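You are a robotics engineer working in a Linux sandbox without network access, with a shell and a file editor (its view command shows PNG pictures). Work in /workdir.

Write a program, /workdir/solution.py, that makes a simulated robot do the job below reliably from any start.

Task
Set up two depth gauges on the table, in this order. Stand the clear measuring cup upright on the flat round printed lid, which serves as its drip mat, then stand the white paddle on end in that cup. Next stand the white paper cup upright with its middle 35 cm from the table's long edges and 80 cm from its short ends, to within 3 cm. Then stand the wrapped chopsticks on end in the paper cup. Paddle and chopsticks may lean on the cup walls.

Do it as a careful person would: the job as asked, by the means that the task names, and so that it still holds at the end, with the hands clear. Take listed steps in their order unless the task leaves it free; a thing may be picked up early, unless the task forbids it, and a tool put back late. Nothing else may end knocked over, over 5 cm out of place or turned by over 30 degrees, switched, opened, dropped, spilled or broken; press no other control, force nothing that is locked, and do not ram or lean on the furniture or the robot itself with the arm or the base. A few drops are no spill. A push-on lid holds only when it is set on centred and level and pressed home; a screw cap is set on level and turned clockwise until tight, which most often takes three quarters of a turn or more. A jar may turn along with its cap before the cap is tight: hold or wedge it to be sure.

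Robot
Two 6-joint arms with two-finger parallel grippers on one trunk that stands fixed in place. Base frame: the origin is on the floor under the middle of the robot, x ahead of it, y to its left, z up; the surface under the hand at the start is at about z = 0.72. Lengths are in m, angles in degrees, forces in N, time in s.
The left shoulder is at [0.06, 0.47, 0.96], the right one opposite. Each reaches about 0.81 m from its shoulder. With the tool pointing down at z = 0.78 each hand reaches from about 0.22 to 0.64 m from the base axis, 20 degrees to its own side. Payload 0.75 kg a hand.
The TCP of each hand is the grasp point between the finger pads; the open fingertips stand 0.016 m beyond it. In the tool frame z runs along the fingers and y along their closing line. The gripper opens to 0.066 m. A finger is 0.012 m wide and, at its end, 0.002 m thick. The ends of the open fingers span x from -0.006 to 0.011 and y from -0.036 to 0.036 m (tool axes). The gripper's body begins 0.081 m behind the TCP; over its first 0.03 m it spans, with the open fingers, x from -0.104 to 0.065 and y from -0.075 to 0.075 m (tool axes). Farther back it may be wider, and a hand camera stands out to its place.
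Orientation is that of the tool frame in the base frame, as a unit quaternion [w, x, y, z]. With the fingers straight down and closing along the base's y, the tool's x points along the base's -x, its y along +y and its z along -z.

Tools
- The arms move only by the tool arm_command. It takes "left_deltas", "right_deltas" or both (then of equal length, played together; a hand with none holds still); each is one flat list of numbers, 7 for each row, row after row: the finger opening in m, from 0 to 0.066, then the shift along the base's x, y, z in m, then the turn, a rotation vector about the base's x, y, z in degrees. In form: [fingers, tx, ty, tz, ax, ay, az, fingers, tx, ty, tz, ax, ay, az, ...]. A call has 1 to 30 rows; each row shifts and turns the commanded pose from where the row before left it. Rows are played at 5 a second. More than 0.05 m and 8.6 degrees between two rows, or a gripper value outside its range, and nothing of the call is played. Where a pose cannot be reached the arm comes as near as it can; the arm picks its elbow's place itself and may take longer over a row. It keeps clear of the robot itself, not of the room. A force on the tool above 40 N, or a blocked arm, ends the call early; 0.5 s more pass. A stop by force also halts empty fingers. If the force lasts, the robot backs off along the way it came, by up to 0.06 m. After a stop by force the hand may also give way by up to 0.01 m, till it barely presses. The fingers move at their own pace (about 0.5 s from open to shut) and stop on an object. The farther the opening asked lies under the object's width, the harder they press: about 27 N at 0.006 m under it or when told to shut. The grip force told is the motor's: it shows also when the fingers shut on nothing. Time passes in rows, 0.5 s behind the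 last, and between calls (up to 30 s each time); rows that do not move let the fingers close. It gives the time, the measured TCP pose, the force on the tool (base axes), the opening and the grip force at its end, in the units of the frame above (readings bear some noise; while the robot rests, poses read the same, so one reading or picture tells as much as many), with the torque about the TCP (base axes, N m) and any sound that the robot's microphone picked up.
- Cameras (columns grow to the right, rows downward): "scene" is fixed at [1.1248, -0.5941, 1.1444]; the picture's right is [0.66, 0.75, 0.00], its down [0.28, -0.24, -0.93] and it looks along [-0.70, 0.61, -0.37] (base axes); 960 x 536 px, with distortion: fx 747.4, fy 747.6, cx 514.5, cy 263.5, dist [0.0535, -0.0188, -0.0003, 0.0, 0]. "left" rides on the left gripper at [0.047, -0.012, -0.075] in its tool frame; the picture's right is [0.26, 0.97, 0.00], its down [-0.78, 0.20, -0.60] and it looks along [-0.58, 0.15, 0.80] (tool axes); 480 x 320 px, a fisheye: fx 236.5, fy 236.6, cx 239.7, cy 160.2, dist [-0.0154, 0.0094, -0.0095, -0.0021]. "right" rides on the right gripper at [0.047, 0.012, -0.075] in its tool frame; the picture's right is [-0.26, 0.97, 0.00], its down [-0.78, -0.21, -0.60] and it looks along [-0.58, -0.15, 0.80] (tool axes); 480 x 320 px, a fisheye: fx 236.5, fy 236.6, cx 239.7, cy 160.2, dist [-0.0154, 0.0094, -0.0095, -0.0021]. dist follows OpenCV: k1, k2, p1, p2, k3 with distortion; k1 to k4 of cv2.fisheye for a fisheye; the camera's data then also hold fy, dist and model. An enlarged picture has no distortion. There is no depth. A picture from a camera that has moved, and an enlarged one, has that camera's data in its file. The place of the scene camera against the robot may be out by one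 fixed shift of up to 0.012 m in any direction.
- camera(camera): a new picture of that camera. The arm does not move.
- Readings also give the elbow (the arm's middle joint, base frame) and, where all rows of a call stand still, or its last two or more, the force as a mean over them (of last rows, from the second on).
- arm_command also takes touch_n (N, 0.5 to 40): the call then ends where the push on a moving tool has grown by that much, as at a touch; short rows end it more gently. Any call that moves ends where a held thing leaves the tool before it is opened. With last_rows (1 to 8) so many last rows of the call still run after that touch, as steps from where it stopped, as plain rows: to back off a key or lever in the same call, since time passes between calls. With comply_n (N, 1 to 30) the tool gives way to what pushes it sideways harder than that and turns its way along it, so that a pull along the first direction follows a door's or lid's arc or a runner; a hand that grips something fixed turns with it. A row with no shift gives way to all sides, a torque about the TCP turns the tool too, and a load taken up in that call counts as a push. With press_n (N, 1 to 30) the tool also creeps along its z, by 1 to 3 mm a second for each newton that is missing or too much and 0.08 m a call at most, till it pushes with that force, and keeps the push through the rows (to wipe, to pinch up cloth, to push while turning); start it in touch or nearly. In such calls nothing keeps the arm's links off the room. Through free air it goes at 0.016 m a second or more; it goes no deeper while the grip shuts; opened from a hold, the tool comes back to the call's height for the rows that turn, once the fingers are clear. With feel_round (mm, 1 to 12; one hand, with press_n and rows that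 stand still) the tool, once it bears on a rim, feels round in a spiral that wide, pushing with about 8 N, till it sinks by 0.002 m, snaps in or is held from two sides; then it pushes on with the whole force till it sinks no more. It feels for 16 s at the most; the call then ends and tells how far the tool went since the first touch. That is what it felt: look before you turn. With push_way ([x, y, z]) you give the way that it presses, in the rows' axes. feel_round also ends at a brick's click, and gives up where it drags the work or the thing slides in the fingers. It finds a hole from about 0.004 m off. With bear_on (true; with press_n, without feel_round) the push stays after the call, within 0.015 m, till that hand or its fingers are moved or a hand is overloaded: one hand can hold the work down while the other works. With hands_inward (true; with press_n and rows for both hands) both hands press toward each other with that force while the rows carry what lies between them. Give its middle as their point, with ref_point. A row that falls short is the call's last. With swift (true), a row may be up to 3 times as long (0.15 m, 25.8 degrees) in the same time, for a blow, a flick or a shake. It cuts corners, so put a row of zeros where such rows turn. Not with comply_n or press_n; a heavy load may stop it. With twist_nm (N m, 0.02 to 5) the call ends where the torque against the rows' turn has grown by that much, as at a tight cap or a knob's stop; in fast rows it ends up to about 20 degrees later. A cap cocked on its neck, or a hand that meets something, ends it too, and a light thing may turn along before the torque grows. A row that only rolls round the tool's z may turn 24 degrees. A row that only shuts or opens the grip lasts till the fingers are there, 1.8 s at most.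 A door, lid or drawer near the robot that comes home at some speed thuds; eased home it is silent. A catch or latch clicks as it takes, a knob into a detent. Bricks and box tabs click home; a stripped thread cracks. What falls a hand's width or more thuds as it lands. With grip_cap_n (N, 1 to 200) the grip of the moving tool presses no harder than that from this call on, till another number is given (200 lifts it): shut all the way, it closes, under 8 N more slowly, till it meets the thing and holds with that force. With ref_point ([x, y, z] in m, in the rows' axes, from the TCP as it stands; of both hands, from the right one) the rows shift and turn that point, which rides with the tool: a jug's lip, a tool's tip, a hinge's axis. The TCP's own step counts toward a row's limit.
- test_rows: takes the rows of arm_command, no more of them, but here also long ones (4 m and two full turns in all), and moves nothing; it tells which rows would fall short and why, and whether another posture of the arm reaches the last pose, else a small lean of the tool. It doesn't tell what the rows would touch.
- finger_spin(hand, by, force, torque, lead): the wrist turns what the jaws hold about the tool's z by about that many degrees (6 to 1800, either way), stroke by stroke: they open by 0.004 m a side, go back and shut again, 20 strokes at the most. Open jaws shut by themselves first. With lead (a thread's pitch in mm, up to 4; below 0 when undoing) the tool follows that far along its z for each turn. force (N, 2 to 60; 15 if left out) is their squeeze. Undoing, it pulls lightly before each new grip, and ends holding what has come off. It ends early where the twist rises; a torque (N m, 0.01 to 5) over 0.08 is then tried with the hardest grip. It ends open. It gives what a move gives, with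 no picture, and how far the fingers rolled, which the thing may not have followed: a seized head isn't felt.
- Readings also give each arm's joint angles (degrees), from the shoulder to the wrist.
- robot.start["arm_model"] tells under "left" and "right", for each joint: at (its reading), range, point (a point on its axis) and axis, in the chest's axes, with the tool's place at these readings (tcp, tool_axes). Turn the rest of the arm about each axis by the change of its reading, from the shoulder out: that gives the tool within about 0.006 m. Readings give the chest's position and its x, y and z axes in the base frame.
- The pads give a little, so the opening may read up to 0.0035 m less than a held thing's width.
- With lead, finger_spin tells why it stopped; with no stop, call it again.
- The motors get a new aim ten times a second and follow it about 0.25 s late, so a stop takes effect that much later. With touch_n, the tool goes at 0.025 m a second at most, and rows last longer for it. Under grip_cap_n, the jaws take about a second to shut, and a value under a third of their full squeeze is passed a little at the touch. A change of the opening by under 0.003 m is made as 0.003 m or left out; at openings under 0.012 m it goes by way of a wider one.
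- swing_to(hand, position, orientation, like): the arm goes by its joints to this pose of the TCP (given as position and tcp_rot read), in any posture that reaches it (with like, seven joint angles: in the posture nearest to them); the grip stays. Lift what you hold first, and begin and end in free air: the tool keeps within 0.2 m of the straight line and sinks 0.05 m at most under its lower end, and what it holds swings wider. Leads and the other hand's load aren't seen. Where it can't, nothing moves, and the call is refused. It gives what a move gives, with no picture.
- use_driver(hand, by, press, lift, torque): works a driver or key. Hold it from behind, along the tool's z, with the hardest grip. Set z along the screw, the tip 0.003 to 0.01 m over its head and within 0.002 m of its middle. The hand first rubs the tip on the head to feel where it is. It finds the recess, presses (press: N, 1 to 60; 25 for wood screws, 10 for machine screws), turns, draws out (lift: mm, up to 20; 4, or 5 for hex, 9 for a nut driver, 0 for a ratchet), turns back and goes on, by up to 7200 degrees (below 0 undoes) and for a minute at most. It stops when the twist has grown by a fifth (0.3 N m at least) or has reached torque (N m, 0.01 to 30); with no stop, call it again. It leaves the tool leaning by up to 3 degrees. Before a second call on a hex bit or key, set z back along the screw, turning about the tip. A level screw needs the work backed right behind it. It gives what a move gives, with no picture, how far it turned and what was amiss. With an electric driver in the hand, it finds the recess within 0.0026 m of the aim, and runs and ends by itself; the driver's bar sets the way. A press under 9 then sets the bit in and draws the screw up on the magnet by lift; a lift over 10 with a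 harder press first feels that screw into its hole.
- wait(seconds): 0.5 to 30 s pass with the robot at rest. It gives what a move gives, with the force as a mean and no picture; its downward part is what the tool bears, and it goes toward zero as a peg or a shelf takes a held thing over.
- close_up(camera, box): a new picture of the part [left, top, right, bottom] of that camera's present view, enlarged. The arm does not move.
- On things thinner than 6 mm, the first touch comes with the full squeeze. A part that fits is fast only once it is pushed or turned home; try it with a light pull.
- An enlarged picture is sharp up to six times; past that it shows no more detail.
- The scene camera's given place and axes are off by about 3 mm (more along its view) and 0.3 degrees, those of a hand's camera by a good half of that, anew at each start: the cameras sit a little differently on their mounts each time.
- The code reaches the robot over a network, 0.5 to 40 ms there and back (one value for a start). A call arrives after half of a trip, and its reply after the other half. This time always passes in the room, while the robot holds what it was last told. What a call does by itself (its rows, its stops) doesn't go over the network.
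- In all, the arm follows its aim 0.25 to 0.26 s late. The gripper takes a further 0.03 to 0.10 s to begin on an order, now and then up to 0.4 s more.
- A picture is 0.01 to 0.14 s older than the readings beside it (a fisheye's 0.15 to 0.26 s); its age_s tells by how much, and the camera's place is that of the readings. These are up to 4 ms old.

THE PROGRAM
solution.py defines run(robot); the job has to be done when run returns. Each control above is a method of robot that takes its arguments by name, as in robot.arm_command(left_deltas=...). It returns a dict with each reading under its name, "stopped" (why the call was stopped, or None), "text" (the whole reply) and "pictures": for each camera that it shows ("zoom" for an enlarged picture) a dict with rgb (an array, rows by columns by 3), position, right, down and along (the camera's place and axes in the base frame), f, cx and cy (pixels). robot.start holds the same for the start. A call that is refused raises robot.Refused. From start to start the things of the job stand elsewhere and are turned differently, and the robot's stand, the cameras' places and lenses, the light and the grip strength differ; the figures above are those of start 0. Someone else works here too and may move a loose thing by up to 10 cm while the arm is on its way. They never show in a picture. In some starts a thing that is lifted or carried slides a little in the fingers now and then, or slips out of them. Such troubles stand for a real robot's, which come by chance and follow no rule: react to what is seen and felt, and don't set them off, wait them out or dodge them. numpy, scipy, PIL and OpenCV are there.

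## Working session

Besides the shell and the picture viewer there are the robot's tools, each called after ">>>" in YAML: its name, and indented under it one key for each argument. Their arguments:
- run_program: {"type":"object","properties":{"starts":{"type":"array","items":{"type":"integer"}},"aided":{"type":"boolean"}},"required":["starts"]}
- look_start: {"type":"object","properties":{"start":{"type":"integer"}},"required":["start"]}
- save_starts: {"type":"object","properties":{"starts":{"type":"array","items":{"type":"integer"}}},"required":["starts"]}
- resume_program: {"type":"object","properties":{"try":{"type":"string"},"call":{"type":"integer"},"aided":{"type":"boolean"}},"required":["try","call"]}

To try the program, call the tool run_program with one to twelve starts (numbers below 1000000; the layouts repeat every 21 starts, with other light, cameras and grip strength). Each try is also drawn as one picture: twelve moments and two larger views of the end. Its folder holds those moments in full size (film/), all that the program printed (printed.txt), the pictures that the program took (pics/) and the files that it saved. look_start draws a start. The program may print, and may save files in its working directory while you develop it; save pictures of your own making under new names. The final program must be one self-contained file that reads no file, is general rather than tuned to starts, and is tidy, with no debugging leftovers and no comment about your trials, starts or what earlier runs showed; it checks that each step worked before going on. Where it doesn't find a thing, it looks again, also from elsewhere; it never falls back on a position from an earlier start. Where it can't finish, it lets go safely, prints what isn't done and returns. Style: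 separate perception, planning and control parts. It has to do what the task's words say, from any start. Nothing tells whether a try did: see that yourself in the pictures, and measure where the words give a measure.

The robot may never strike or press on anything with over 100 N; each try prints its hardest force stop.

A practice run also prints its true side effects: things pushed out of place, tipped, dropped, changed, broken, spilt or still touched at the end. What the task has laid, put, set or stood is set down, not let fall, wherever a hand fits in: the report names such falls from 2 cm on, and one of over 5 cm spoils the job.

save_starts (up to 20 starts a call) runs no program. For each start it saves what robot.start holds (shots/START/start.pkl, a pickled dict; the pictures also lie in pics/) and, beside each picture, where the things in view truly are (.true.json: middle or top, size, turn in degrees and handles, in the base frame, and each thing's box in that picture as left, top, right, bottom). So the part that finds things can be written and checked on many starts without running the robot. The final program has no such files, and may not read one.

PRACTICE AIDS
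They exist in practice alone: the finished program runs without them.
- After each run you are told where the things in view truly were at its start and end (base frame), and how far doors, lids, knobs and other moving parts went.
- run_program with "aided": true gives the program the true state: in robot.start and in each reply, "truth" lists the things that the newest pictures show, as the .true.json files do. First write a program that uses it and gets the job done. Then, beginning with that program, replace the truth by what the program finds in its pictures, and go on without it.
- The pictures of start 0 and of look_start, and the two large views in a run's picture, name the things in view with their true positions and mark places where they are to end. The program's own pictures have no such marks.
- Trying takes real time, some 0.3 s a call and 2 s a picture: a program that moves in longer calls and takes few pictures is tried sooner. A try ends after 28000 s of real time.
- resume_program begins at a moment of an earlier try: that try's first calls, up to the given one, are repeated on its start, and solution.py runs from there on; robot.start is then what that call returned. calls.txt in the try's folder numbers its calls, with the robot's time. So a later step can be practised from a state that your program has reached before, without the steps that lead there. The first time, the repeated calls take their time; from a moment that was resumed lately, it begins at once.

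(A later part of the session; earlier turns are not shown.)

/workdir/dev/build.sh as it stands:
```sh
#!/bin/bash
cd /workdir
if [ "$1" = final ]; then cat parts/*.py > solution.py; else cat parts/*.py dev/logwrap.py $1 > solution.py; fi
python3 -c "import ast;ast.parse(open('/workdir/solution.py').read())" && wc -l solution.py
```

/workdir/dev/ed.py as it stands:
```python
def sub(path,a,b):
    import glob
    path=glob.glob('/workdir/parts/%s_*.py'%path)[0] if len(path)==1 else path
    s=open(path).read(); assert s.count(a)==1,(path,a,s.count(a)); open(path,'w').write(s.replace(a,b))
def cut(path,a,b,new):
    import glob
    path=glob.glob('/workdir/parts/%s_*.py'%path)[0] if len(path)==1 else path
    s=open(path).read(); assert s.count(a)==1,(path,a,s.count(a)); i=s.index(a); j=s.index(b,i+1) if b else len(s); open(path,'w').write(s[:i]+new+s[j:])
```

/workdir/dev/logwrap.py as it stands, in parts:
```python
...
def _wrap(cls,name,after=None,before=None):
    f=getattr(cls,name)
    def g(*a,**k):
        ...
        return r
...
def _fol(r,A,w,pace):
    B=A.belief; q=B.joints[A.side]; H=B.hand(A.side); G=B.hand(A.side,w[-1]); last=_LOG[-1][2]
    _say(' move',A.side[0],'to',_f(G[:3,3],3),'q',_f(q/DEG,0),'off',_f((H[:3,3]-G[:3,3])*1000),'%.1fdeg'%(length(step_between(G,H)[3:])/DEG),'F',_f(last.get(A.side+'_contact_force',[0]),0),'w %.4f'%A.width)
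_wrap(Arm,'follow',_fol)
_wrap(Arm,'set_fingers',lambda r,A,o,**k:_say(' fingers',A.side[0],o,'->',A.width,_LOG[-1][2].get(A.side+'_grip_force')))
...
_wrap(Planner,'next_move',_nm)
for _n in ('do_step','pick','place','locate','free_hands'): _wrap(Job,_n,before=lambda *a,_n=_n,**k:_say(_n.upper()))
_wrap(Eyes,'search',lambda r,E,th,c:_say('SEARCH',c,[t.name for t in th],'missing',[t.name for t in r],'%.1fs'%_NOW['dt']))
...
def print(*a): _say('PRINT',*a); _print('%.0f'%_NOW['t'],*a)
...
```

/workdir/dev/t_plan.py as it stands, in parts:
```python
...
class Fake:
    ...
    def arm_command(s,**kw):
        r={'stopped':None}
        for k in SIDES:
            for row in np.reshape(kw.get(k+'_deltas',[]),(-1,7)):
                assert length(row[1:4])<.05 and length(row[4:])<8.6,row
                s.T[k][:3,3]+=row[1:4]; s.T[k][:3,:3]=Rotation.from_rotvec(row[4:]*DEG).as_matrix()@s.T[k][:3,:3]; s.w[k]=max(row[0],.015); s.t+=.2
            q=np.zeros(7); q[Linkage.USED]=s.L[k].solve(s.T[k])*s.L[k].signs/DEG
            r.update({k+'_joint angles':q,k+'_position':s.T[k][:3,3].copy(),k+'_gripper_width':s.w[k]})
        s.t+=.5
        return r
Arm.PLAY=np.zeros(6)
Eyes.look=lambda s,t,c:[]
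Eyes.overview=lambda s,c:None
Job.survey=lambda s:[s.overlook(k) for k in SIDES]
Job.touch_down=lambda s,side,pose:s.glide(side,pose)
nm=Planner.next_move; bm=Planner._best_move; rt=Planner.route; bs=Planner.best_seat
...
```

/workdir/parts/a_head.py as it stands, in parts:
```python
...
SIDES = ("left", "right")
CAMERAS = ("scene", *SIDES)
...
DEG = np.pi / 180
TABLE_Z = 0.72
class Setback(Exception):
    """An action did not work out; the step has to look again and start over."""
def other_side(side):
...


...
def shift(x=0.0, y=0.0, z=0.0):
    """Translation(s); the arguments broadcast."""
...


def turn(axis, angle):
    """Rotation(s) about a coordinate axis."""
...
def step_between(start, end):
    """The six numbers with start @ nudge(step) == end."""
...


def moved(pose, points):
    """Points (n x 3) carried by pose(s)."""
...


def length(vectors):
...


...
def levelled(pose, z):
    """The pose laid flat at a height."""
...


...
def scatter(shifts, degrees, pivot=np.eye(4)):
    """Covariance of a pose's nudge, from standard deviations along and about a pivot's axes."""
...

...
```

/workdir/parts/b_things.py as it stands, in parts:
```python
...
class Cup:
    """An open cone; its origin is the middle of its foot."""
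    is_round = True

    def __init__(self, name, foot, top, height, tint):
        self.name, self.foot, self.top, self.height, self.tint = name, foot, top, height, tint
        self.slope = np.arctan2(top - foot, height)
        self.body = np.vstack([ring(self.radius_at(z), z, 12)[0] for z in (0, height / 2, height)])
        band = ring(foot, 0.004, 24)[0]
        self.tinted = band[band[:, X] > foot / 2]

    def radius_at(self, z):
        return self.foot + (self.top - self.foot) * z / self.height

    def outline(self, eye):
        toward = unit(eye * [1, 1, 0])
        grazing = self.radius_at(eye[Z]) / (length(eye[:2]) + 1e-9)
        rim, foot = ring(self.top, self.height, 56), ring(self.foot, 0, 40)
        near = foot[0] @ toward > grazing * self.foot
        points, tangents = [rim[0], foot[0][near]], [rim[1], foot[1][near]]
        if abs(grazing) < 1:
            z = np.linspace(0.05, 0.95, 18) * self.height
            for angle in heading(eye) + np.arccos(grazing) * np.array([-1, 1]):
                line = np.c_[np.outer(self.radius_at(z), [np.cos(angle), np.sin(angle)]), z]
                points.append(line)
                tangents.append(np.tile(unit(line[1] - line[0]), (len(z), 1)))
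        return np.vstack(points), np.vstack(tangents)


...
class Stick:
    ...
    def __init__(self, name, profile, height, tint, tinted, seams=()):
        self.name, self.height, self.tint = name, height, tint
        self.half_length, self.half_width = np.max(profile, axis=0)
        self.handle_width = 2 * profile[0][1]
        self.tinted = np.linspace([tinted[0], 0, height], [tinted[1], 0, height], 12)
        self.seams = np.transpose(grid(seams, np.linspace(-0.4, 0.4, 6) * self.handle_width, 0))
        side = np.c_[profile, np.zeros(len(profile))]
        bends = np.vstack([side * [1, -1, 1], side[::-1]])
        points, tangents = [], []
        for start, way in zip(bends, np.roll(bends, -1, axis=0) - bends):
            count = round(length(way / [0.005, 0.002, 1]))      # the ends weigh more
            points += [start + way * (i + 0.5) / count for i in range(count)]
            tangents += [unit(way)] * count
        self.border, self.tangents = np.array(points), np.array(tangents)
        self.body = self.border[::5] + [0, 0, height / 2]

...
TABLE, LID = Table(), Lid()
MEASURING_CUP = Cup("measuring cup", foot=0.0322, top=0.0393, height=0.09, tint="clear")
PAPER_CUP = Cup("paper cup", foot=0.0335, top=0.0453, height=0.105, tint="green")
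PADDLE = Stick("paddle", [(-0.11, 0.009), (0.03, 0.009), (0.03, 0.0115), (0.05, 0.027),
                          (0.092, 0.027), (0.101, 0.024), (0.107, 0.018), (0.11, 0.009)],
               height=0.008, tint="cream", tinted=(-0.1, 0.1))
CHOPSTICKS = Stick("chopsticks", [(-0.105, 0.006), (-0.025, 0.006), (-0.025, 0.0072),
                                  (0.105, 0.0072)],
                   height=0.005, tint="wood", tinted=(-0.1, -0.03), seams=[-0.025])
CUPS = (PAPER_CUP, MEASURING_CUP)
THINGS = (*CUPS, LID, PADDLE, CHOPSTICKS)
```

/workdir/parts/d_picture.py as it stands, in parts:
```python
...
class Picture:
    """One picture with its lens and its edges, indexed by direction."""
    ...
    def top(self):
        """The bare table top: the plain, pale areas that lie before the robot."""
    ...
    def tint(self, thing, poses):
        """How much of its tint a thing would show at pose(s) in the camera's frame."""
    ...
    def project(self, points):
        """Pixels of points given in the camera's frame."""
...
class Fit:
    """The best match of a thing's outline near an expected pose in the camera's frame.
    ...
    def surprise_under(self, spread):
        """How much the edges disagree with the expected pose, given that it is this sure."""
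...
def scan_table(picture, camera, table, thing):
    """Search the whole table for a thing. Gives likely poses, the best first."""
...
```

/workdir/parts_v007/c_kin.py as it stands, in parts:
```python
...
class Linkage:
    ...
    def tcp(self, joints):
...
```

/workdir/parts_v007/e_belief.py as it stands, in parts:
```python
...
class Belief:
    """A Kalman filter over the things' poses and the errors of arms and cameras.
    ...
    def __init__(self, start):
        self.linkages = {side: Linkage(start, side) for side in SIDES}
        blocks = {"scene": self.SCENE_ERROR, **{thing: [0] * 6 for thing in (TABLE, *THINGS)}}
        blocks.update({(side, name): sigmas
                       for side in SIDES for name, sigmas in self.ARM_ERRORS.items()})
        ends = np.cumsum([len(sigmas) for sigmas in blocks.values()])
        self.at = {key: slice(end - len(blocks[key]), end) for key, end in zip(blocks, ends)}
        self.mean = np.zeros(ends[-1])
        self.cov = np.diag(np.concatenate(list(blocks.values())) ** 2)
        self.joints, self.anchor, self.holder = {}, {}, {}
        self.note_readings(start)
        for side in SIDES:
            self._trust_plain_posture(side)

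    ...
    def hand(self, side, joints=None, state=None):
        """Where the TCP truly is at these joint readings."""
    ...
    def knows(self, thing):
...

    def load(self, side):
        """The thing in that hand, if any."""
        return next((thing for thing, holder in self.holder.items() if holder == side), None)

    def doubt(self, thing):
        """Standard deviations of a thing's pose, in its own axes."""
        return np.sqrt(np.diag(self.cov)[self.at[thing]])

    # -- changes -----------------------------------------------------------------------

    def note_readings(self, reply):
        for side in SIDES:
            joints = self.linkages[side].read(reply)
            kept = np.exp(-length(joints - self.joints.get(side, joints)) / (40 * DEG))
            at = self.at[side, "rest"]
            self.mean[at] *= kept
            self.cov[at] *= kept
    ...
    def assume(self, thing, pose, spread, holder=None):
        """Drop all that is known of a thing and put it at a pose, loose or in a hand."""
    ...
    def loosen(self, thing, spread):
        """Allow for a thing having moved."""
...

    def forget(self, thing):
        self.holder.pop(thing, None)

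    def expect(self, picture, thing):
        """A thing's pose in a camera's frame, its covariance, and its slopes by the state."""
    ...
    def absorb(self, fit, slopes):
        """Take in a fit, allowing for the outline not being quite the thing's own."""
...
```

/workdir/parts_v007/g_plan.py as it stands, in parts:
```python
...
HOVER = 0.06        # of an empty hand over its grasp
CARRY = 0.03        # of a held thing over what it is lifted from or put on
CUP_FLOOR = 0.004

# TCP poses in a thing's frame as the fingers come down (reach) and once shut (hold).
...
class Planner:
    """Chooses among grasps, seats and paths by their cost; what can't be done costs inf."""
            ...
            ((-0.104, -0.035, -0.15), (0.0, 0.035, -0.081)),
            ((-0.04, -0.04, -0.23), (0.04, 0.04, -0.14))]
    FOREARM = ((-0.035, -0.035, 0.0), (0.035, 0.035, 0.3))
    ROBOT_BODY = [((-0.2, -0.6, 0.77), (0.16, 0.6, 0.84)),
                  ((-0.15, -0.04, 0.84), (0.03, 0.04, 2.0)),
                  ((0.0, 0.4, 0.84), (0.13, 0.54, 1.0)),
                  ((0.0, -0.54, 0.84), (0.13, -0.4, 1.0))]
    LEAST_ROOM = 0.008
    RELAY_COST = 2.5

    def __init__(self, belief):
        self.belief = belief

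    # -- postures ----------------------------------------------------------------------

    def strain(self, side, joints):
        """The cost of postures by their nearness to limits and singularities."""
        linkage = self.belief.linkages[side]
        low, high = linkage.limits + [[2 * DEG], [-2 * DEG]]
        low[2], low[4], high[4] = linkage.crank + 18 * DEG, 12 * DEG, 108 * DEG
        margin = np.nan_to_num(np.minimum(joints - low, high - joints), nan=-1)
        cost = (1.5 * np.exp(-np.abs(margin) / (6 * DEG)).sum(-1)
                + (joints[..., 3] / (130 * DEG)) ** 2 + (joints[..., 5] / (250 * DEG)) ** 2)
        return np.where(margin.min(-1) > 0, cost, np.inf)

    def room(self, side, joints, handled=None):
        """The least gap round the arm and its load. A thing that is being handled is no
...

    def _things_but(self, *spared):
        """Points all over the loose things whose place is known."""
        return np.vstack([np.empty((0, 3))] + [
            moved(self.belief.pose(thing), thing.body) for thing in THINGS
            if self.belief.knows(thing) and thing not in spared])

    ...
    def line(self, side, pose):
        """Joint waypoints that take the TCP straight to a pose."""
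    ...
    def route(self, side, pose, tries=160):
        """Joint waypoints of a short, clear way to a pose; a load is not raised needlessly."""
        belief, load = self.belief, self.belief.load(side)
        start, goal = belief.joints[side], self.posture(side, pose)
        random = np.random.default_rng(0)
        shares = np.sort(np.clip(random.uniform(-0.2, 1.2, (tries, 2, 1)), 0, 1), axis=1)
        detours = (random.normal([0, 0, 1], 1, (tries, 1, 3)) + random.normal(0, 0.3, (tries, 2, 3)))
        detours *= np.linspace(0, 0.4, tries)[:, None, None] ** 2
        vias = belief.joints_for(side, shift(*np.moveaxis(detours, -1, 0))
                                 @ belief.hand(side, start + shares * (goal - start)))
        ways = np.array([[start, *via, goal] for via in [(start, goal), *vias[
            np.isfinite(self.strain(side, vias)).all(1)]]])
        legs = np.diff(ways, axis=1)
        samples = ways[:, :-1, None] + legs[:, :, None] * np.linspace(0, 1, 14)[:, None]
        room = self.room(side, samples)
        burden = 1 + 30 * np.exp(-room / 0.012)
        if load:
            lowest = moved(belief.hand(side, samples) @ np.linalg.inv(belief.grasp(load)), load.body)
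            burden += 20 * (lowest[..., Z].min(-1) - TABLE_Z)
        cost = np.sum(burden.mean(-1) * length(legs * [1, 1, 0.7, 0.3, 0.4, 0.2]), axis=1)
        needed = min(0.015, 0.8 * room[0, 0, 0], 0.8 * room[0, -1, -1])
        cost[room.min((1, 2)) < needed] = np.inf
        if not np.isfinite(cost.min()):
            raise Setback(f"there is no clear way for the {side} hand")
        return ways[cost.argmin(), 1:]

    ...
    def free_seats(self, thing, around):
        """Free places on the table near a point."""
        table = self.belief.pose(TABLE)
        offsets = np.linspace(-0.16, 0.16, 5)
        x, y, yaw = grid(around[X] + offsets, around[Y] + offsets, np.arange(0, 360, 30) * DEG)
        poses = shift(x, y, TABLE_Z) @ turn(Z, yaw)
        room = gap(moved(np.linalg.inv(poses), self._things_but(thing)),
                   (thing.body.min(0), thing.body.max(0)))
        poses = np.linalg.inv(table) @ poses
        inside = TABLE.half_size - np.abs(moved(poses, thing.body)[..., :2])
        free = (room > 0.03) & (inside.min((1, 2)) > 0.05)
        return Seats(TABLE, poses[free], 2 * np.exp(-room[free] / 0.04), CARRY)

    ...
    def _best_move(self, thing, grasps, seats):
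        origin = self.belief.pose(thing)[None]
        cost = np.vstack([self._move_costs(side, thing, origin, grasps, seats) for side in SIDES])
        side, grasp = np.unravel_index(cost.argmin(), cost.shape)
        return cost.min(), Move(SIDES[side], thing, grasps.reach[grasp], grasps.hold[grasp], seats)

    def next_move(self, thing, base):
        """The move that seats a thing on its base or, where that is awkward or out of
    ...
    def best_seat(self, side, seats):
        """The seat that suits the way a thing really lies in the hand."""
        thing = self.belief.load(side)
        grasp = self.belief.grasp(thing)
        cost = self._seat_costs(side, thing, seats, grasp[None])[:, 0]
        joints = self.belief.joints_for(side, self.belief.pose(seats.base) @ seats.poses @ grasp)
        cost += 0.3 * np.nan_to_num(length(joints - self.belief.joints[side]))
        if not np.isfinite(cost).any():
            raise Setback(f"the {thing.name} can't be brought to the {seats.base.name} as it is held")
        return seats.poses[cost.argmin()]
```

View /workdir/dev/a.png

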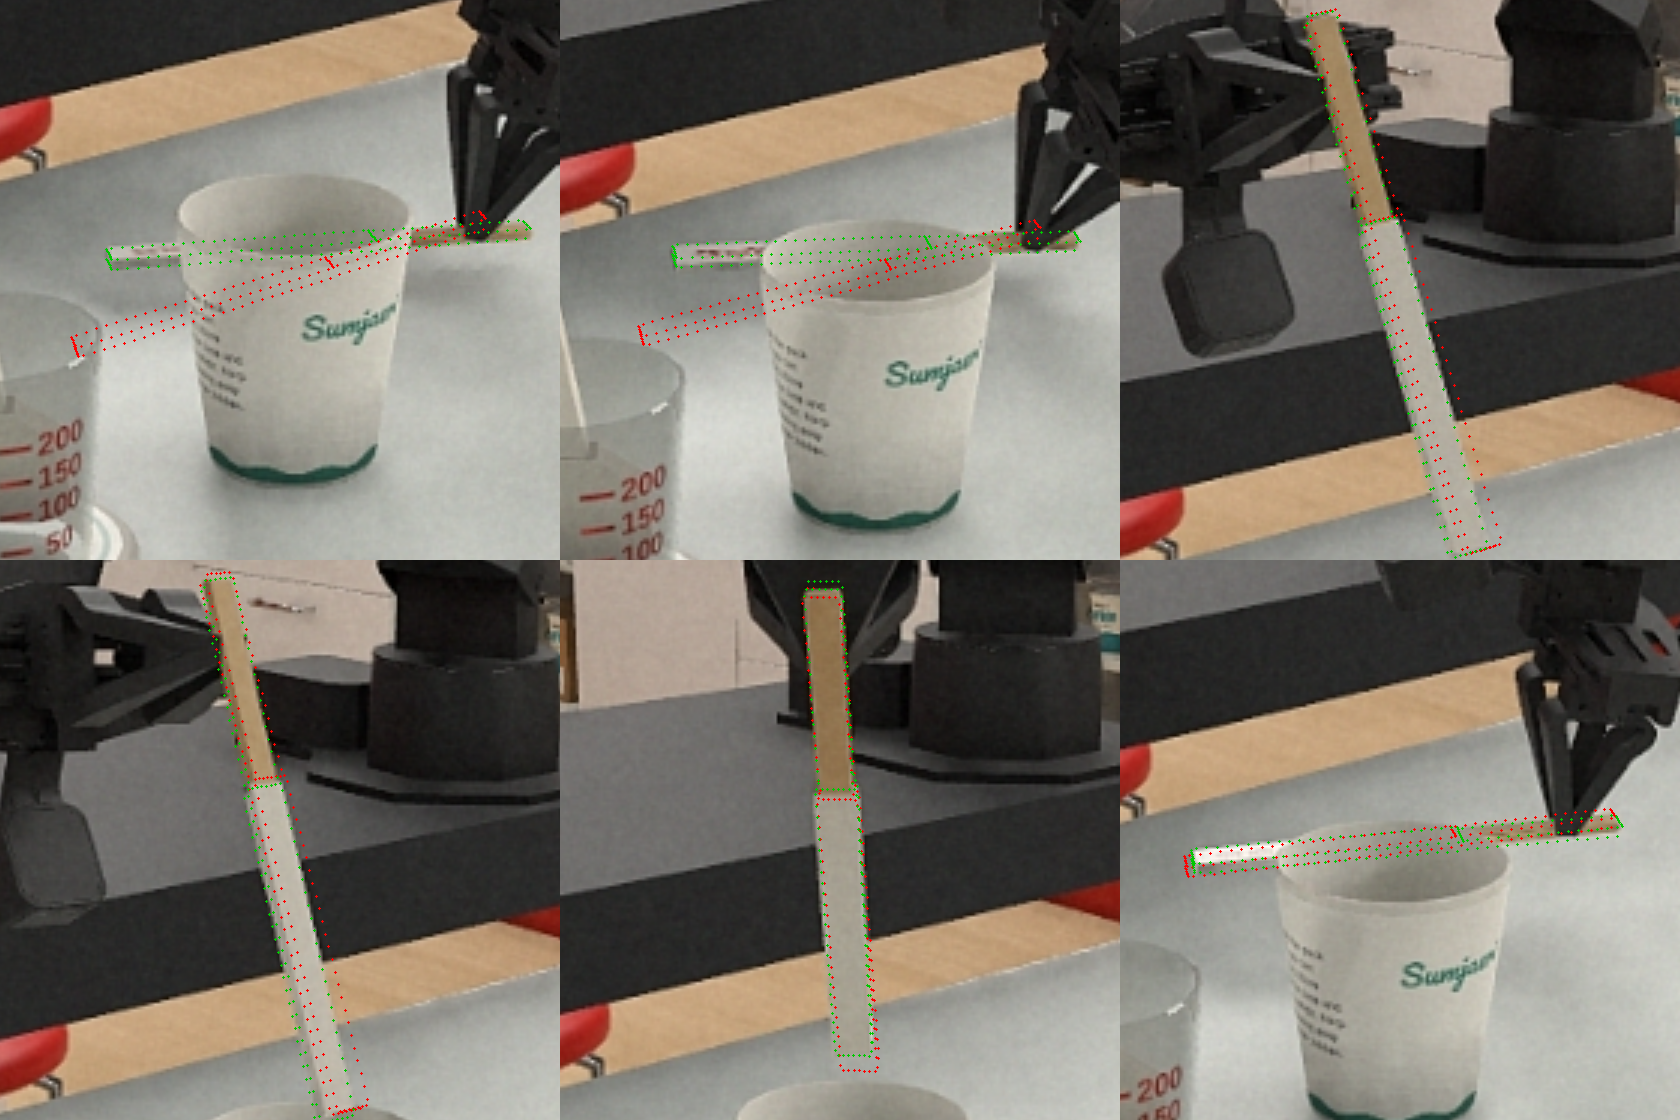

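```bash
cd /workdir && cat > parts/f_eyes.py <<'EOF'
# ======================================================================================
# Perception: looking
# ======================================================================================

class Sight(IntEnum):
    """What a picture says of a thing at its believed place; a higher value overrules."""
    HIDDEN, ABSENT, SEEN = range(3)


class Eyes:
    """Takes pictures and keeps the belief in line with them."""
    FINEST = 1400       # pixels a metre; the outlines are no truer than that
    SUPPORT = 0.6

    def __init__(self, robot, belief):
        self.robot, self.belief = robot, belief
        self.lenses = {name: Picture(name, robot.start["pictures"][name]) for name in CAMERAS}
        self.mounts = {side: np.linalg.inv(belief.hand(side)) @ self.lenses[side].pose
                       for side in SIDES}
        belief.assume(TABLE, shift(0.52, 0, TABLE_Z), scatter([0.07, 0.1, 0], [0, 0, 3]))

    # -- pictures ----------------------------------------------------------------------

    def overview(self, camera):
        """A whole picture; one from a hand also tells where the table's edges are."""
        picture = Picture(camera, self.robot.camera(camera=camera)["pictures"][camera])
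        if camera in SIDES:
            expected, spread, slopes = self.belief.expect(picture, TABLE)
            fit = Fit(picture, TABLE, expected, spread, guesses=2500)
            if fit.seen > 0.1 and fit.support > 0.7 and fit.surprise < 25:
                self.belief.absorb(fit, slopes)
        else:
            self.belief.scene = picture
        return picture

    def close_up(self, camera, thing, pose):
        """An enlarged picture of a thing at a pose, or None if that is out of view."""
        lens = self.lenses[camera]
        eye = lens.pose if camera == "scene" else self.belief.hand(camera) @ self.mounts[camera]
        points = moved(np.linalg.inv(eye) @ pose, thing.body)
        pixels, distance = lens.project(points), length(points).mean()
        inside = lens.cells(pixels)[1]
        if inside.mean() < 0.4:
            return None
        margin = 0.035 * lens.focal / distance
        box = [pixels[inside].min(0) - margin, pixels[inside].max(0) + margin]
        box = np.clip(box, 0, lens.size).astype(int).ravel().tolist()
        zoom = self.robot.close_up(camera=camera, box=box)["pictures"]["zoom"]
        return Picture(camera, zoom, self.FINEST * distance)

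    # -- things that are about where they are believed to be ---------------------------

    def look(self, things, cameras):
        """Measure things afresh with each camera, and give the Sight of each thing.
        To a hand's camera, the other things serve as landmarks."""
        belief, sights = self.belief, dict.fromkeys(things, Sight.HIDDEN)
        for camera in cameras:
            picture = self.overview(camera)
            for other in filter(belief.rests, THINGS):
                if camera in SIDES and other not in things:
                    self.measure(picture, other)
            for thing in things:
                sight = self.measure(picture, thing)
                if sight != Sight.SEEN:
                    closer = self.close_up(camera, thing, belief.pose(thing))
                    sight = self.measure(closer, thing) if closer else sight
                sights[thing] = max(sights[thing], sight)
        return sights

    def measure(self, picture, thing, leeway=1):
        """Fit a thing within leeway times its play of where it is believed to be."""
        expected, spread, slopes = self.belief.expect(picture, thing)
        if picture.cells(picture.project(moved(expected, thing.body)))[1].mean() < 0.25:
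            return Sight.HIDDEN
        play = leeway ** 2 * self.play(thing)
        fit = Fit(picture, thing, expected, spread + play,
                  self._covered(picture, thing, expected), guesses=700 * leeway ** 2)
        if fit.seen < 0.3 or fit.support < self.SUPPORT + 0.05 * (leeway - 1) or fit.surprise > 25:
            return Sight.ABSENT if fit.seen > 0.45 else Sight.HIDDEN
        if fit.surprise_under(spread) > 20:
            self.belief.loosen(thing, play)
        self.belief.absorb(fit, slopes)
        return Sight.SEEN

    def play(self, thing):
        """How a thing may have shifted unnoticed, as a covariance."""
        if self.belief.holder[thing]:
            grasp = self.belief.grasp(thing)
            if thing.is_round:
                return (scatter([0.004, 0.0007, 0.004], [1.5, 6, 1.5], grasp)
                        + scatter([0, 0, 0], [0, 0, 10], shift(*grasp[:3, 3])))
            return scatter([0.01, 0.0007, 0.003], [1, 10, 1.5], shift(grasp[X, 3]))
        if thing.is_round:
            return scatter([0.007, 0.007, 0.0005], [0, 0, 0])
        upward = self.belief.pose(thing)[Z, X]
        if abs(upward) > 0.5:
            foot = shift(-np.sign(upward) * thing.half_length)
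            return scatter([0.003, 0.006, 0.006], [20, 8, 8], foot)
        return scatter([0.015, 0.007, 0.0005], [0, 0, 4])

    def _covered(self, picture, thing, expected):
        """Where cups are in front of a thing, or round it."""
        view = np.linalg.inv(self.belief.camera(picture))
        covered = np.zeros(picture.rgb.shape[:2], np.uint8)
        for cup in filter(self.belief.knows, set(CUPS) - {thing}):
            points = moved(view @ self.belief.pose(cup), cup.body)
            if length(points).min() < length(expected[:3, 3]) + 0.03 and points[:, Z].min() > 0:
                cv2.fillConvexPoly(covered, cv2.convexHull(np.int32(picture.project(points))), 1)
        return covered > 0

    # -- things that may be anywhere ---------------------------------------------------

    def search(self, things, camera):
        """Look for things all over the table and widely round their last place.
        Gives those that are still missing."""
        picture, belief = self.overview(camera), self.belief
        missing = []
        for thing in things:
            found = belief.knows(thing) and self.measure(picture, thing) == Sight.SEEN
            if not found and not belief.holder.get(thing):
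                found = self._find_on_table(picture, thing)
            if not found and belief.knows(thing):
                found = self.measure(picture, thing, leeway=3) == Sight.SEEN
            if not found:
                missing.append(thing)
        return missing

    def _find_on_table(self, picture, thing):
        belief, camera = self.belief, self.belief.camera(picture)
        alike = [belief.pose(other)[:2, 3] for other in filter(belief.rests, THINGS)
                 if other.is_round == thing.is_round and other is not thing
                 and {other, thing} != {LID, MEASURING_CUP}]
        poses = [levelled(pose, TABLE_Z)
                 for score, pose in scan_table(picture, camera, belief.pose(TABLE), thing)
                 if score > 0.15 and all(length(pose[:2, 3] - place) > 0.04 for place in alike)]
        slide, swivel = (0.007, 0) if thing.is_round else (0.015, 4)
        for pose in poses[:3]:
            closer = self.close_up(picture.camera, thing, pose) or picture
            expected = np.linalg.inv(belief.camera(closer)) @ pose
            fit = Fit(closer, thing, expected, scatter([slide, 0.007, 0.004], [1, 1, swivel]),
                      self._covered(closer, thing, expected))
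            if fit.seen > 0.6 and fit.support > self.SUPPORT and closer.tint(thing, fit.pose) > 0.3:
                belief.assume(thing, pose, scatter([0.06, 0.06, 0.001], [0, 0, 4 * swivel]))
                belief.absorb(fit, belief.expect(closer, thing)[2])
                return True
        return False


EOF
cat > parts/h_arm.py <<'EOF'
# ======================================================================================
# Control
# ======================================================================================

class Arm:
    """Plays joint paths on a soft arm whose joints trail their command by some play."""
    OPEN = 0.066
    BRISK, GENTLE = 0.032, 0.012    # metres a row
    PLAY = np.array([0.17, 1.0, 0.33, 0.25, 0.25, 0.3]) * DEG
    TOUCH_STEP = 0.003

    def __init__(self, robot, belief, planner, side):
        self.robot, self.belief, self.planner, self.side = robot, belief, planner, side
        self.linkage = belief.linkages[side]
        self.lead = np.zeros(6)
        self.opening = self.width = self.grip_width = self.OPEN
        self.upthrust = self.drag = 0.0     # upward force read now, and in free sinking

    @property
    def pose(self):
        return self.belief.hand(self.side)

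    # -- motions -----------------------------------------------------------------------

    def travel(self, pose):
        """Go to a pose by a clear way."""
        self._follow(self.planner.route(self.side, pose), self.BRISK)

    def glide(self, pose, within=np.inf):
        """Go straight to a pose, and make up for how far off it the arm comes to rest."""
        for _ in range(3):
            self._follow(self.planner.line(self.side, pose), self.GENTLE)
            error = step_between(self.pose, pose)
            if max(length(error[:3]), 0.15 * length(error[3:])) < within:
                break

    def rise(self, height):
        self.glide(shift(z=height) @ self.pose, within=height / 4)

    def touch_down(self, pose, depth):
        """Sink to a pose in small steps till something bears the hand, at most by
        depth beyond that pose."""
        self.glide(shift(z=0.007) @ pose, within=0.003)
        for _ in range(8):
            before = self.pose[Z, 3] - pose[Z, 3]
            if before < self.TOUCH_STEP / 2 - depth:
                return
            self.glide(shift(z=before - self.TOUCH_STEP) @ pose)
            stuck = before - (self.pose[Z, 3] - pose[Z, 3]) < self.TOUCH_STEP / 2
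            if self.upthrust > self.drag + (2 if stuck else 7):
                return

    def set_fingers(self, opening):
        self.opening = opening
        self._send(np.zeros((2, 6)))
        self.grip_width = self.width

    # -- rows --------------------------------------------------------------------------

    def _follow(self, waypoints, pace):
        """Go through joint waypoints, taking up a joint's play wherever it turns round."""
        start, height = self.belief.joints[self.side], self.pose[Z, 3]
        aims = [start + self.lead]
        for here, there in zip([start, *waypoints], waypoints):
            moving = np.abs(there - here) > 0.06 * DEG
            self.lead = np.where(moving, np.sign(there - here) * self.PLAY, self.lead)
            aims += [here + self.lead, there + self.lead]
        self._send(self._rows(np.array(aims), pace))
        end = self.belief.joints[self.side]
        self.lead = np.where(np.abs(end - start) > 0.5 * DEG, self.lead,
                             np.clip(aims[-1] - end, -self.PLAY, self.PLAY))
        if self.pose[Z, 3] < height - 0.018:
            self.drag = self.upthrust

    def _rows(self, aims, pace):
        """Shifts and turns that lead through the joint aims, easing in and out."""
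        fine = np.vstack([np.linspace(a, b, 12) for a, b in zip(aims, aims[1:])])
        steps = self._steps(fine)
        sizes = np.max([length(steps[:, :3]), 0.25 * length(steps[:, 3:]),
                        0.22 * np.abs(np.diff(fine, axis=0)).max(1)], axis=0)
        covered = np.r_[0, np.cumsum(sizes)]
        count = int(covered[-1] / pace) + 3
        speeds = np.minimum(3, 1 + np.minimum(np.arange(count), np.arange(count)[::-1]))
        marks = np.r_[0, np.cumsum(speeds)] / speeds.sum() * covered[-1]
        return self._steps(np.transpose([np.interp(marks, covered, joint) for joint in fine.T]))

    def _steps(self, joints):
        poses = self.linkage.tcp(joints)
        turns = Rotation.from_matrix(poses[1:, :3, :3] @ np.swapaxes(poses[:-1, :3, :3], 1, 2))
        return np.c_[np.diff(poses[:, :3, 3], axis=0), turns.as_rotvec()]

    def _send(self, steps):
        """Play the steps and a last still row, so that pictures show the arm at rest."""
        steps = np.vstack([steps, np.zeros(6)])
        rows = np.c_[np.full(len(steps), self.opening), steps[:, :3], steps[:, 3:] / DEG]
        for first in range(0, len(rows), 30):
            deltas = {f"{self.side}_deltas": rows[first:first + 30].ravel().tolist()}
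            try:
                self._heed(self.robot.arm_command(**deltas))
            except self.robot.Refused as refusal:
                raise Setback(f"a move was refused: {refusal}") from refusal

    def _heed(self, reply):
        self.belief.note_readings(reply)
        self.width = reply[f"{self.side}_gripper_width"]
        self.upthrust = reply[f"{self.side}_contact_force"][Z]
        load, stopped = self.belief.load(self.side), reply["stopped"] or ""
        if stopped:
            self.lead = np.zeros(6)
        if load and ("left the tool" in stopped or self.width < 0.3 * self.grip_width):
            self.belief.drop(load)
            raise Setback(f"the {load.name} has slipped out of the fingers")
        if stopped:
            raise Setback(f"the {self.side} arm {stopped}")


EOF
cat > parts/i_job.py <<'EOF'
# ======================================================================================
# The job
# ======================================================================================

class Job:
    """Puts each thing on its base, checking by sight and starting over after a setback."""
    STEPS = {(MEASURING_CUP, LID): "the measuring cup upright on the lid",
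             (PADDLE, MEASURING_CUP): "the paddle on end in the measuring cup",
             (PAPER_CUP, TABLE): "the paper cup upright in the middle of the table",
             (CHOPSTICKS, PAPER_CUP): "the chopsticks on end in the paper cup"}
    ATTEMPTS = 8
    # How far off its mark a cup may stand when it is set down, and at the last check.
    SLACKS = (0.013, 0.024)
    # Places of the left hand (x, y, z, turn) that overlook the table; it rests at the first.
    LOOKOUTS = ((0.33, 0.55, 1.03, 0), (0.36, 0.40, 1.0, -50), (0.42, 0.62, 0.98, 40),
                (0.30, 0.22, 1.03, -20), (0.45, 0.30, 1.0, -110))

    def __init__(self, robot):
        self.belief = Belief(robot.start)
        self.eyes = Eyes(robot, self.belief)
        self.planner = Planner(self.belief)
        self.arms = {side: Arm(robot, self.belief, self.planner, side) for side in SIDES}

    # -- steps -------------------------------------------------------------------------

    def run(self):
        """Do the steps, then go over them once more with the hands clear."""
        for slack in self.SLACKS:
            steps = list(self.STEPS)
            while steps and self.do_step(*steps[0], slack):
                steps.pop(0)
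            self.free_hands()
            if steps:
                break
        for step in steps:
            print(f"Not done: {self.STEPS[step]}.")

    def do_step(self, thing, base, slack):
        """Tells whether the thing has been seen to stand on its base."""
        self.planner.whim = 0
        for _ in range(self.ATTEMPTS):
            try:
                self.survey()
                missing = self.locate(thing, base)
                if thing not in missing and self.is_seated(thing, base, slack):
                    return True
                if missing:
                    raise Setback(f"the {missing[0].name} can't be found")
                move = self.planner.next_move(thing, base)
                self.pick(move)
                self.deliver(move)
            except Setback as setback:
                print(f"Setback: {setback}.")
                self.planner.whim += 0.5
                self.free_hands()
        return False

    def is_seated(self, thing, base, slack):
        if not self.belief.knows(base):
            return False
        pose = np.linalg.inv(self.belief.pose(base)) @ self.belief.pose(thing)
        if thing.is_round:
            return length(pose[:2, 3]) < slack
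        ends = moved(pose, np.outer([-1, 1], [thing.half_length, 0, 0]))
        low, high = ends[np.argsort(ends[:, Z])]
        return length(low) < base.top and high[Z] > base.height

    # -- looking -----------------------------------------------------------------------

    def overlook(self, side, lookout=0):
        x, y, z, yaw = self.LOOKOUTS[lookout]
        mirror = 1 if side == "left" else -1
        pose = shift(x, y * mirror, z) @ turn(Z, yaw * mirror * DEG) @ turn(Y, np.pi)
        if length(step_between(self.arms[side].pose, pose)) > 0.08:
            self.arms[side].travel(pose)

    def survey(self):
        """See the table's edges from several sides, which also shows the arms' errors."""
        for lookouts in ((2, 1, 0), (4, 3, 2, 0)):
            if self.belief.doubt(TABLE)[:2].max() > 0.008:
                for lookout in lookouts:
                    for side in SIDES:
                        self.overlook(side, lookout)
                        self.eyes.overview(side)

    def locate(self, *needed):
        """Make sure of where things are, and search for those that are not where they
        were, for the needed ones also from other places. Gives the needed ones missing."""
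        sights = dict.fromkeys(THINGS, Sight.HIDDEN)
        for camera in CAMERAS:
            unseen = [thing for thing in filter(self.belief.knows, THINGS)
                      if sights[thing] != Sight.SEEN]
            if unseen:
                for thing, sight in self.eyes.look(unseen, [camera]).items():
                    sights[thing] = max(sights[thing], sight)
        missing = [thing for thing, sight in sights.items() if sight == Sight.ABSENT or (
            sight == Sight.HIDDEN and (thing in needed or not self.belief.knows(thing)))]
        views = [(camera, None) for camera in CAMERAS]
        views += [(side, lookout) for lookout in (3, 4, 1, 2, 0) for side in SIDES
                  if not self.belief.load(side)]
        for camera, lookout in views:
            if not missing or (lookout is not None and not set(missing) & set(needed)):
                break
            if lookout is not None:
                self.overlook(camera, lookout)
            missing = self.eyes.search(missing, camera)
        return [thing for thing in missing if thing in needed]

    def confirm(self, side, thing):
        if self.eyes.look([thing], [side, "scene"])[thing] != Sight.SEEN:
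            raise Setback(f"the {thing.name} is not where it was")

    def watch_load(self, side, base=TABLE):
        """See how a thing lies in the fingers now, and that its base is still in place."""
        thing = self.belief.load(side)
        self.belief.loosen(thing, 0.1 * self.eyes.play(thing))
        sights = self.eyes.look([thing] if base is TABLE else [thing, base], [side, "scene"])
        if sights[thing] != Sight.SEEN and self.eyes.search([thing], "scene"):
            self.eyes.search([thing], side)
        if sights.get(base) == Sight.ABSENT:
            if self.eyes.look([base], [other_side(side)])[base] != Sight.SEEN:
                raise Setback(f"the {base.name} is not where it was")

    # -- handling ----------------------------------------------------------------------

    def pick(self, move):
        side, thing, arm, belief = move.side, move.thing, self.arms[move.side], self.belief

        def aim(height=0.0):
            return shift(z=height) @ belief.pose(thing) @ move.reach

        self.overlook(other_side(side))
        arm.travel(aim(HOVER))
        self.confirm(side, thing)
        arm.glide(aim(0.035 if thing.is_round else 0.025), within=0.004)
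        self.confirm(side, thing)
        arm.opening = self.opening_for(thing)
        if thing.is_round:
            arm.glide(aim(), within=0.002)
        else:
            arm.touch_down(aim(), depth=0.008)
        arm.set_fingers(0)
        if not thing.grip_widths[0] < arm.width < thing.grip_widths[1]:
            raise Setback(f"the fingers have missed the {thing.name}")
        belief.assume(thing, arm.pose @ np.linalg.inv(move.hold), 0, holder=side)
        belief.loosen(thing, self.eyes.play(thing))
        arm.rise(CARRY)
        self.watch_load(side)

    def deliver(self, move):
        """Seat the held thing; after a setback, keep hold of it and aim anew."""
        for retries in (2, 1, 0):
            try:
                return self.place(move.side, move.seats)
            except Setback as setback:
                if not (retries and self.belief.load(move.side)):
                    raise
                print(f"Setback: {setback}.")
                self.lift_clear(move.side)
                if move.seats.base is not TABLE and self.locate(move.seats.base):
                    raise

    def place(self, side, seats):
        belief, arm, thing = self.belief, self.arms[side], self.belief.load(side)
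        seat = self.planner.best_seat(side, seats)

        def aim(height=0.0):
            return shift(z=height) @ belief.pose(seats.base) @ seat @ belief.grasp(thing)

        arm.travel(aim(seats.descent))
        self.watch_load(side, seats.base)
        arm.glide(aim(seats.descent - 0.012), within=0.004)
        self.watch_load(side, seats.base)
        if seats.base in CUPS:
            arm.glide(aim(), within=0.004)
            pose = belief.pose(thing)
        else:
            arm.touch_down(aim(), depth=0.004)
            pose = levelled(belief.pose(thing), TABLE_Z + seats.base.height)
        self.release(side, pose)
        arm.rise(max(HOVER, seats.descent))
        arm.set_fingers(Arm.OPEN)
        self.eyes.look([thing], [side])

    def release(self, side, pose):
        thing = self.belief.load(side)
        self.belief.assume(thing, pose, 0)
        self.belief.loosen(thing, self.eyes.play(thing))
        self.arms[side].set_fingers(self.opening_for(thing))

    @staticmethod
    def opening_for(thing):
        return 0.028 if thing.is_round else 0.044

    def lift_clear(self, side):
        """Raise a load till it is clear of what lies under it."""
        height = CARRY - self.planner.headroom(self.belief.load(side))
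        if height > 0.01:
            self.arms[side].rise(height)

    def free_hands(self):
        """Set down what is held, as well as can be done, and take the hands away."""
        belief = self.belief
        for side, arm in self.arms.items():
            if belief.load(side):
                thing = belief.load(side)
                with suppress(Setback):
                    self.lift_clear(side)
                    self.place(side, self.planner.free_seats(thing, belief.pose(thing)[:2, 3]))
            if belief.load(side):
                with suppress(Setback):
                    arm.touch_down(shift(z=-self.planner.headroom(thing)) @ arm.pose, depth=0)
            with suppress(Setback):
                if belief.load(side):
                    self.release(side, levelled(belief.pose(thing), TABLE_Z))
                if arm.opening < Arm.OPEN:
                    arm.set_fingers(max(arm.opening, 0.028))
                if arm.opening < Arm.OPEN or self.planner.room(side, belief.joints[side]) < 0.02:
                    arm.rise(HOVER)
            arm.opening = Arm.OPEN
            with suppress(Setback):
                self.overlook(side)


def run(robot):
    Job(robot).run()
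EOF
cd dev && cat > e2.py <<'EOF'
from ed import *
sub('b','''    is_round = True

    def __init__(self, name, foot''','''    is_round = True
    grip_widths = (0.0005, 0.012)   # what the fingers may read on its wall

    def __init__(self, name, foot''')
sub('b','''        self.handle_width = 2 * profile[0][1]
''','''        handle = 2 * profile[0][1]
        self.grip_widths = (handle - 0.005, handle + 0.005)
''')
sub('b','* self.handle_width, 0))','* handle, 0))')
sub('e','''        self.joints, self.anchor, self.holder = {}, {}, {}
''','''        self.joints, self.anchor, self.holder = {}, {}, {}
        self.scene = Picture("scene", start["pictures"]["scene"])
''')
sub('e','''    def load(self, side):''','''    def rests(self, thing):
        return self.knows(thing) and not self.holder[thing]

    def load(self, side):''')
sub('e','''    # -- changes ---''','''    def is_bare(self, points):
        """Whether the latest scene picture shows bare table at these points."""
        view = np.linalg.inv(self.camera(self.scene))
        cells, inside = self.scene.cells(self.scene.project(moved(view, points)))
        return inside & self.scene.top[cells]

    # -- changes ---''')
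sub('e','''    def forget(self, thing):
        self.holder.pop(thing, None)
''','''    def drop(self, thing):
        """A thing has left the fingers. A stick that was over a cup may have fallen into
        it; anything else may be anywhere."""
        pose = self.pose(thing)
        foot = min(moved(pose, thing.body), key=lambda point: point[Z])
        del self.holder[thing]
        for cup in filter(self.rests, CUPS):
            floor = self.pose(cup)[:3, 3]
            if not thing.is_round and length((foot - floor)[:2]) < cup.top:
                self.assume(thing, shift(z=floor[Z] + CUP_FLOOR - foot[Z]) @ pose, 0)
''')
sub('g','CUP_FLOOR = 0.004\n','')
sub('b','CUPS = (PAPER','CUP_FLOOR = 0.004\nCUPS = (PAPER')
sub('g','''    RELAY_COST = 2.5

    def __init__(self, belief):
        self.belief = belief
''','''    RELAY_COST = 2.5
    RESERVE = np.array([2, 2, 18, 2, 6, 4]) * DEG   # of each joint's range, for corrections

    def __init__(self, belief):
        self.belief = belief
        self.random = np.random.default_rng(0)
        self.whim = 0   # a random cost, so that what has failed is tried in another way
''')
cut('g','''        low, high = linkage.limits +''','''        return np.where(margin.min''','''        low, high = linkage.limits + [[1 * DEG], [-1 * DEG]]
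        low[2], low[4], high[4] = linkage.crank + 10 * DEG, 7 * DEG, 113 * DEG
        margin = np.nan_to_num(np.minimum(joints - low, high - joints), nan=-1)
        cost = (1.5 * np.exp((self.RESERVE - margin) / (6 * DEG)).sum(-1)
                + (joints[..., 3] / (130 * DEG)) ** 2 + (joints[..., 5] / (250 * DEG)) ** 2)
''')
sub('g','''    def _things_but(self''','''    def headroom(self, thing):
        """How far a held thing's lowest point is above the table, or above a thing there."""
        foot = min(moved(self.belief.pose(thing), thing.body), key=lambda point: point[Z])
        others = self._things_but(thing)
        return foot[Z] - others[length((others - foot)[:, :2]) < 0.05, Z].max(initial=TABLE_Z)

    def _things_but(self''')
sub('g','''        random = np.random.default_rng(0)
''','''        random = self.random
''')
sub('g','''        poses = np.linalg.inv(table) @ poses
''','''        cost = 2 * np.exp(-room / 0.04) + 1.5 * ~self.belief.is_bare(moved(poses, thing.body)).all(-1)
        poses = np.linalg.inv(table) @ poses
''')
sub('g','poses[free], 2 * np.exp(-room[free] / 0.04), CARRY)','poses[free], cost[free], CARRY)')
sub('g','''        side, grasp = np.unravel''','''        cost += self.whim * self.random.random(cost.shape)
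        side, grasp = np.unravel''')
sub('g','''        if not np.isfinite(cost).any():''','''        cost += self.whim * self.random.random(cost.shape)
        if not np.isfinite(cost).any():''')
L='/workdir/dev/logwrap.py'
sub(L,"_wrap(Arm,'follow',_fol)","_wrap(Arm,'_follow',_fol)")
sub(L,"'w %.4f'%A.width)","'w %.4f'%A.width,'drag %.0f'%A.drag)")
sub(L,"('do_step','pick','place','locate','free_hands')","('do_step','pick','place','locate','free_hands','lift_clear')")
T='/workdir/dev/t_plan.py'
sub(T,'Eyes.look=lambda s,t,c:[]','Eyes.look=lambda s,t,c:dict.fromkeys(t,Sight.SEEN)')
sub(T,'Job.survey=lambda s:[s.overlook(k) for k in SIDES]\n','Job.survey=lambda s:0\nCup.grip_widths=(0,1)\n')
sub(T,'Job.touch_down=lambda s,side,pose:s.glide(side,pose)','Arm.touch_down=lambda s,pose,depth:s.glide(pose)')
sub(T,'    J.run()','    [J.overlook(k) for k in SIDES]; J.run()')
EOF
python3 e2.py && (python3 t_plan.py 0 11 > o1.txt 2>&1 & python3 t_plan.py 11 21 > o2.txt 2>&1; wait; cat o1.txt o2.txt)
```

```text
Traceback (most recent call last):
  File "/workdir/dev/t_plan.py", line 51, in <module>
    [J.overlook(k) for k in SIDES]; J.run()
     ~~~~~~~~~~^^^
  File "/workdir/parts/i_job.py", line 75, in overlook
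    self.arms[side].travel(pose)
    ~~~~~~~~~~~~~~~~~~~~~~^^^^^^
  File "/workdir/parts/h_arm.py", line 27, in travel
    self._follow(self.planner.route(self.side, pose), self.BRISK)
    ~~~~~~~~~~~~^^^^^^^^^^^^^^^^^^^^^^^^^^^^^^^^^^^^^^^^^^^^^^^^^
  File "/workdir/parts/h_arm.py", line 68, in _follow
    self._send(self._rows(np.array(aims), pace))
    ~~~~~~~~~~^^^^^^^^^^^^^^^^^^^^^^^^^^^^^^^^^^
  File "/workdir/parts/h_arm.py", line 99, in _send
    self._heed(self.robot.arm_command(**deltas))
    ~~~~~~~~~~^^^^^^^^^^^^^^^^^^^^^^^^^^^^^^^^^^
  File "/workdir/parts/h_arm.py", line 106, in _heed
    self.upthrust = reply[f"{self.side}_contact_force"][Z]
                    ~~~~~^^^^^^^^^^^^^^^^^^^^^^^^^^^^^^
KeyError: 'left_contact_force'
Traceback (most recent call last):
  File "/workdir/dev/t_plan.py", line 51, in <module>
    [J.overlook(k) for k in SIDES]; J.run()
     ~~~~~~~~~~^^^
  File "/workdir/parts/i_job.py", line 75, in overlook
    self.arms[side].travel(pose)
    ~~~~~~~~~~~~~~~~~~~~~~^^^^^^
  File "/workdir/parts/h_arm.py", line 27, in travel
    self._follow(self.planner.route(self.side, pose), self.BRISK)
    ~~~~~~~~~~~~^^^^^^^^^^^^^^^^^^^^^^^^^^^^^^^^^^^^^^^^^^^^^^^^^
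  File "/workdir/parts/h_arm.py", line 68, in _follow
    self._send(self._rows(np.array(aims), pace))
    ~~~~~~~~~~^^^^^^^^^^^^^^^^^^^^^^^^^^^^^^^^^^
  File "/workdir/parts/h_arm.py", line 99, in _send
    self._heed(self.robot.arm_command(**deltas))
    ~~~~~~~~~~^^^^^^^^^^^^^^^^^^^^^^^^^^^^^^^^^^
  File "/workdir/parts/h_arm.py", line 106, in _heed
    self.upthrust = reply[f"{self.side}_contact_force"][Z]
                    ~~~~~^^^^^^^^^^^^^^^^^^^^^^^^^^^^^^
KeyError: 'left_contact_force'
```

```bash
cd /workdir/dev && python3 - <<'EOF'
from ed import *
sub('/workdir/dev/t_plan.py',"k+'_gripper_width':s.w[k]}","k+'_gripper_width':s.w[k],k+'_contact_force':[0,0,0]}")
sub('/workdir/dev/t_plan.py',"    [J.overlook(k) for k in SIDES]; J.run()","    for k in SIDES:\n        with suppress(Setback): J.overlook(k)\n    J.run()")
EOF
export OMP_NUM_THREADS=1; (python3 t_plan.py 0 11 > o1.txt 2>&1 & python3 t_plan.py 11 21 > o2.txt 2>&1; wait; cat o1.txt o2.txt)
```

```text
 0 | r mea 0.1 t5 | l padR 10.7/6.7 t0 | r pad 2.4 t0 | r pap 0.4 t6 | l cho 2.9 t0 | room 13 [67, 83, 127, 115, 149] T 150 cpu 4
 1 | r mea 2.6 t45 | l padR 6.5/6.3 t15 | r pad 2.7 t10 | r pap 0.1 t6 | l cho 1.6 t30 | room 23 [72, 75, 130, 68, 150] T 160 cpu 3
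 2 | r mea 0.4 t16 | l padR 13.0/7.8 t30 | r pad 1.7 t20 | r pap 0.1 t6 | l cho 3.4 t20 | room 15 [69, 83, 127, 49, 213] T 145 cpu 3
 3 | r mea 1.0 t30 | l padR inf/5.7 t15 | r pad 2.0 t10 | r pap 0.3 t6 | l cho 2.4 t20 | room 16 [59, 79, 130, 61, 167] T 149 cpu 3
 4 | r mea 0.1 t5 | l padR 5.8/5.5 t0 | r pad 1.6 t10 | r pap 0.3 t6 | l cho 2.6 t30 | room 16 [56, 62, 127, 115, 150] T 147 cpu 4
 5 | r mea 0.1 t5 | l padR inf/8.6 t15 | l pad 2.9 t30 | r pap 0.9 t16 | l cho 4.2/5.0 t20 sk12 | room 21 [51, 57, 127, 54, 136] T 147 cpu 5
 6 | r mea 0.1 t5 | l padR 10.4/5.2 t0 | r pad 2.1 t10 | r pap 0.4 t6 | l cho 3.3 t0 | room 16 [56, 62, 127, 72, 171] T 142 cpu 5
 7 | r mea 1.0 t30 | l pad 9.1/12.6 t31 sk25 | r pap 2.4 t31 | l cho 1.7 t30 | room 19 [79, 127, 108, 136] T 126 cpu 4
 8 | r mea 2.2 t45 | l padR inf/10.7 t30 sk24 | r pad 1.5 t20 | r pap 1.2 t31 | l cho 2.5 t0 | room 24 [82, 83, 127, 66, 172] T 152 cpu 4
 9 | r mea 1.0 t30 | r pad 4.8/6.7 t40 sk12 | r pap 0.3 t6 | l cho 2.4 t30 | room 24 [51, 127, 51, 225] T 115 cpu 4
10 | r mea 0.3 t16 | l padR inf/6.1 t0 | r pad 1.7 t20 | r pap 0.1 t6 | l cho 2.1 t20 | room 23 [67, 65, 127, 52, 172] T 144 cpu 4
11 | r mea 0.6 t16 | l padR inf/7.4 t15 | r pad 1.2 t10 | r pap 0.3 t6 | l cho 1.5 t30 | room 16 [66, 78, 127, 68, 150] T 150 cpu 4
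12 | r mea 0.1 t5 | l pad 2.4 t20 | r pap 1.4 t31 | l cho 2.2 t20 | room 6 [67, 127, 66, 176] T 124 cpu 3
13 | r mea 2.2 t45 | l padR inf/9.9 t30 sk24 | r pad 1.6 t20 | r pap 0.3 t6 | l cho 1.2 t10 | room 17 [66, 41, 178, 67, 148] T 149 cpu 3
14 | r mea 0.1 t5 | l padR inf/5.2 t15 | r pad 1.4 t10 | r pap 0.4 t6 | r cho 1.5 t30 | room 16 [56, 55, 127, 119, 281] T 138 cpu 3
15 | r mea 0.3 t16 | l pad 4.1/4.4 t20 | l pap 1.1 t31 | l cho 4.1/5.7 t20 | room 17 [67, 182, 62, 149] T 118 cpu 3
16 | r mea 0.4 t5 | l padR inf/6.5 t15 | r pad 1.5 t20 | r papR inf/4.2 t6 | l pap 0.1 t6 | l cho 1.1 t20 | room 22 [51, 78, 160, 61, 66, 151] T 166 cpu 8
17 | r mea 1.3 t30 | l padR inf/6.3 t15 | r pad 1.4 t20 | r pap 0.3 t6 | l cho 1.9 t20 | room 14 [81, 78, 227, 66, 150] T 152 cpu 5
18 | r mea 0.8 t30 | l padR inf/11.3 t31 sk25 | r pad 1.1 t10 | r pap 0.7 t16 | l cho 2.1 t10 | room 16 [51, 79, 127, 63, 149] T 144 cpu 4
19 | r mea 2.2 t45 | l padR inf/4.8 t15 | r pad 0.9 t20 | r pap 0.7 t16 | l cho 4.6/4.8 t10 sk12 | room 18 [74, 59, 127, 67, 136] T 148 cpu 4
20 | r mea 2.2 t45 | l padR inf/4.6 t15 | r pad 1.1 t10 | r pap 0.3 t6 | l cho 1.1 t10 | room 28 [63, 82, 134, 62, 171] T 146 cpu 4
```

```bash
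cd /workdir && dev/build.sh
```

```text
1550 solution.py
```

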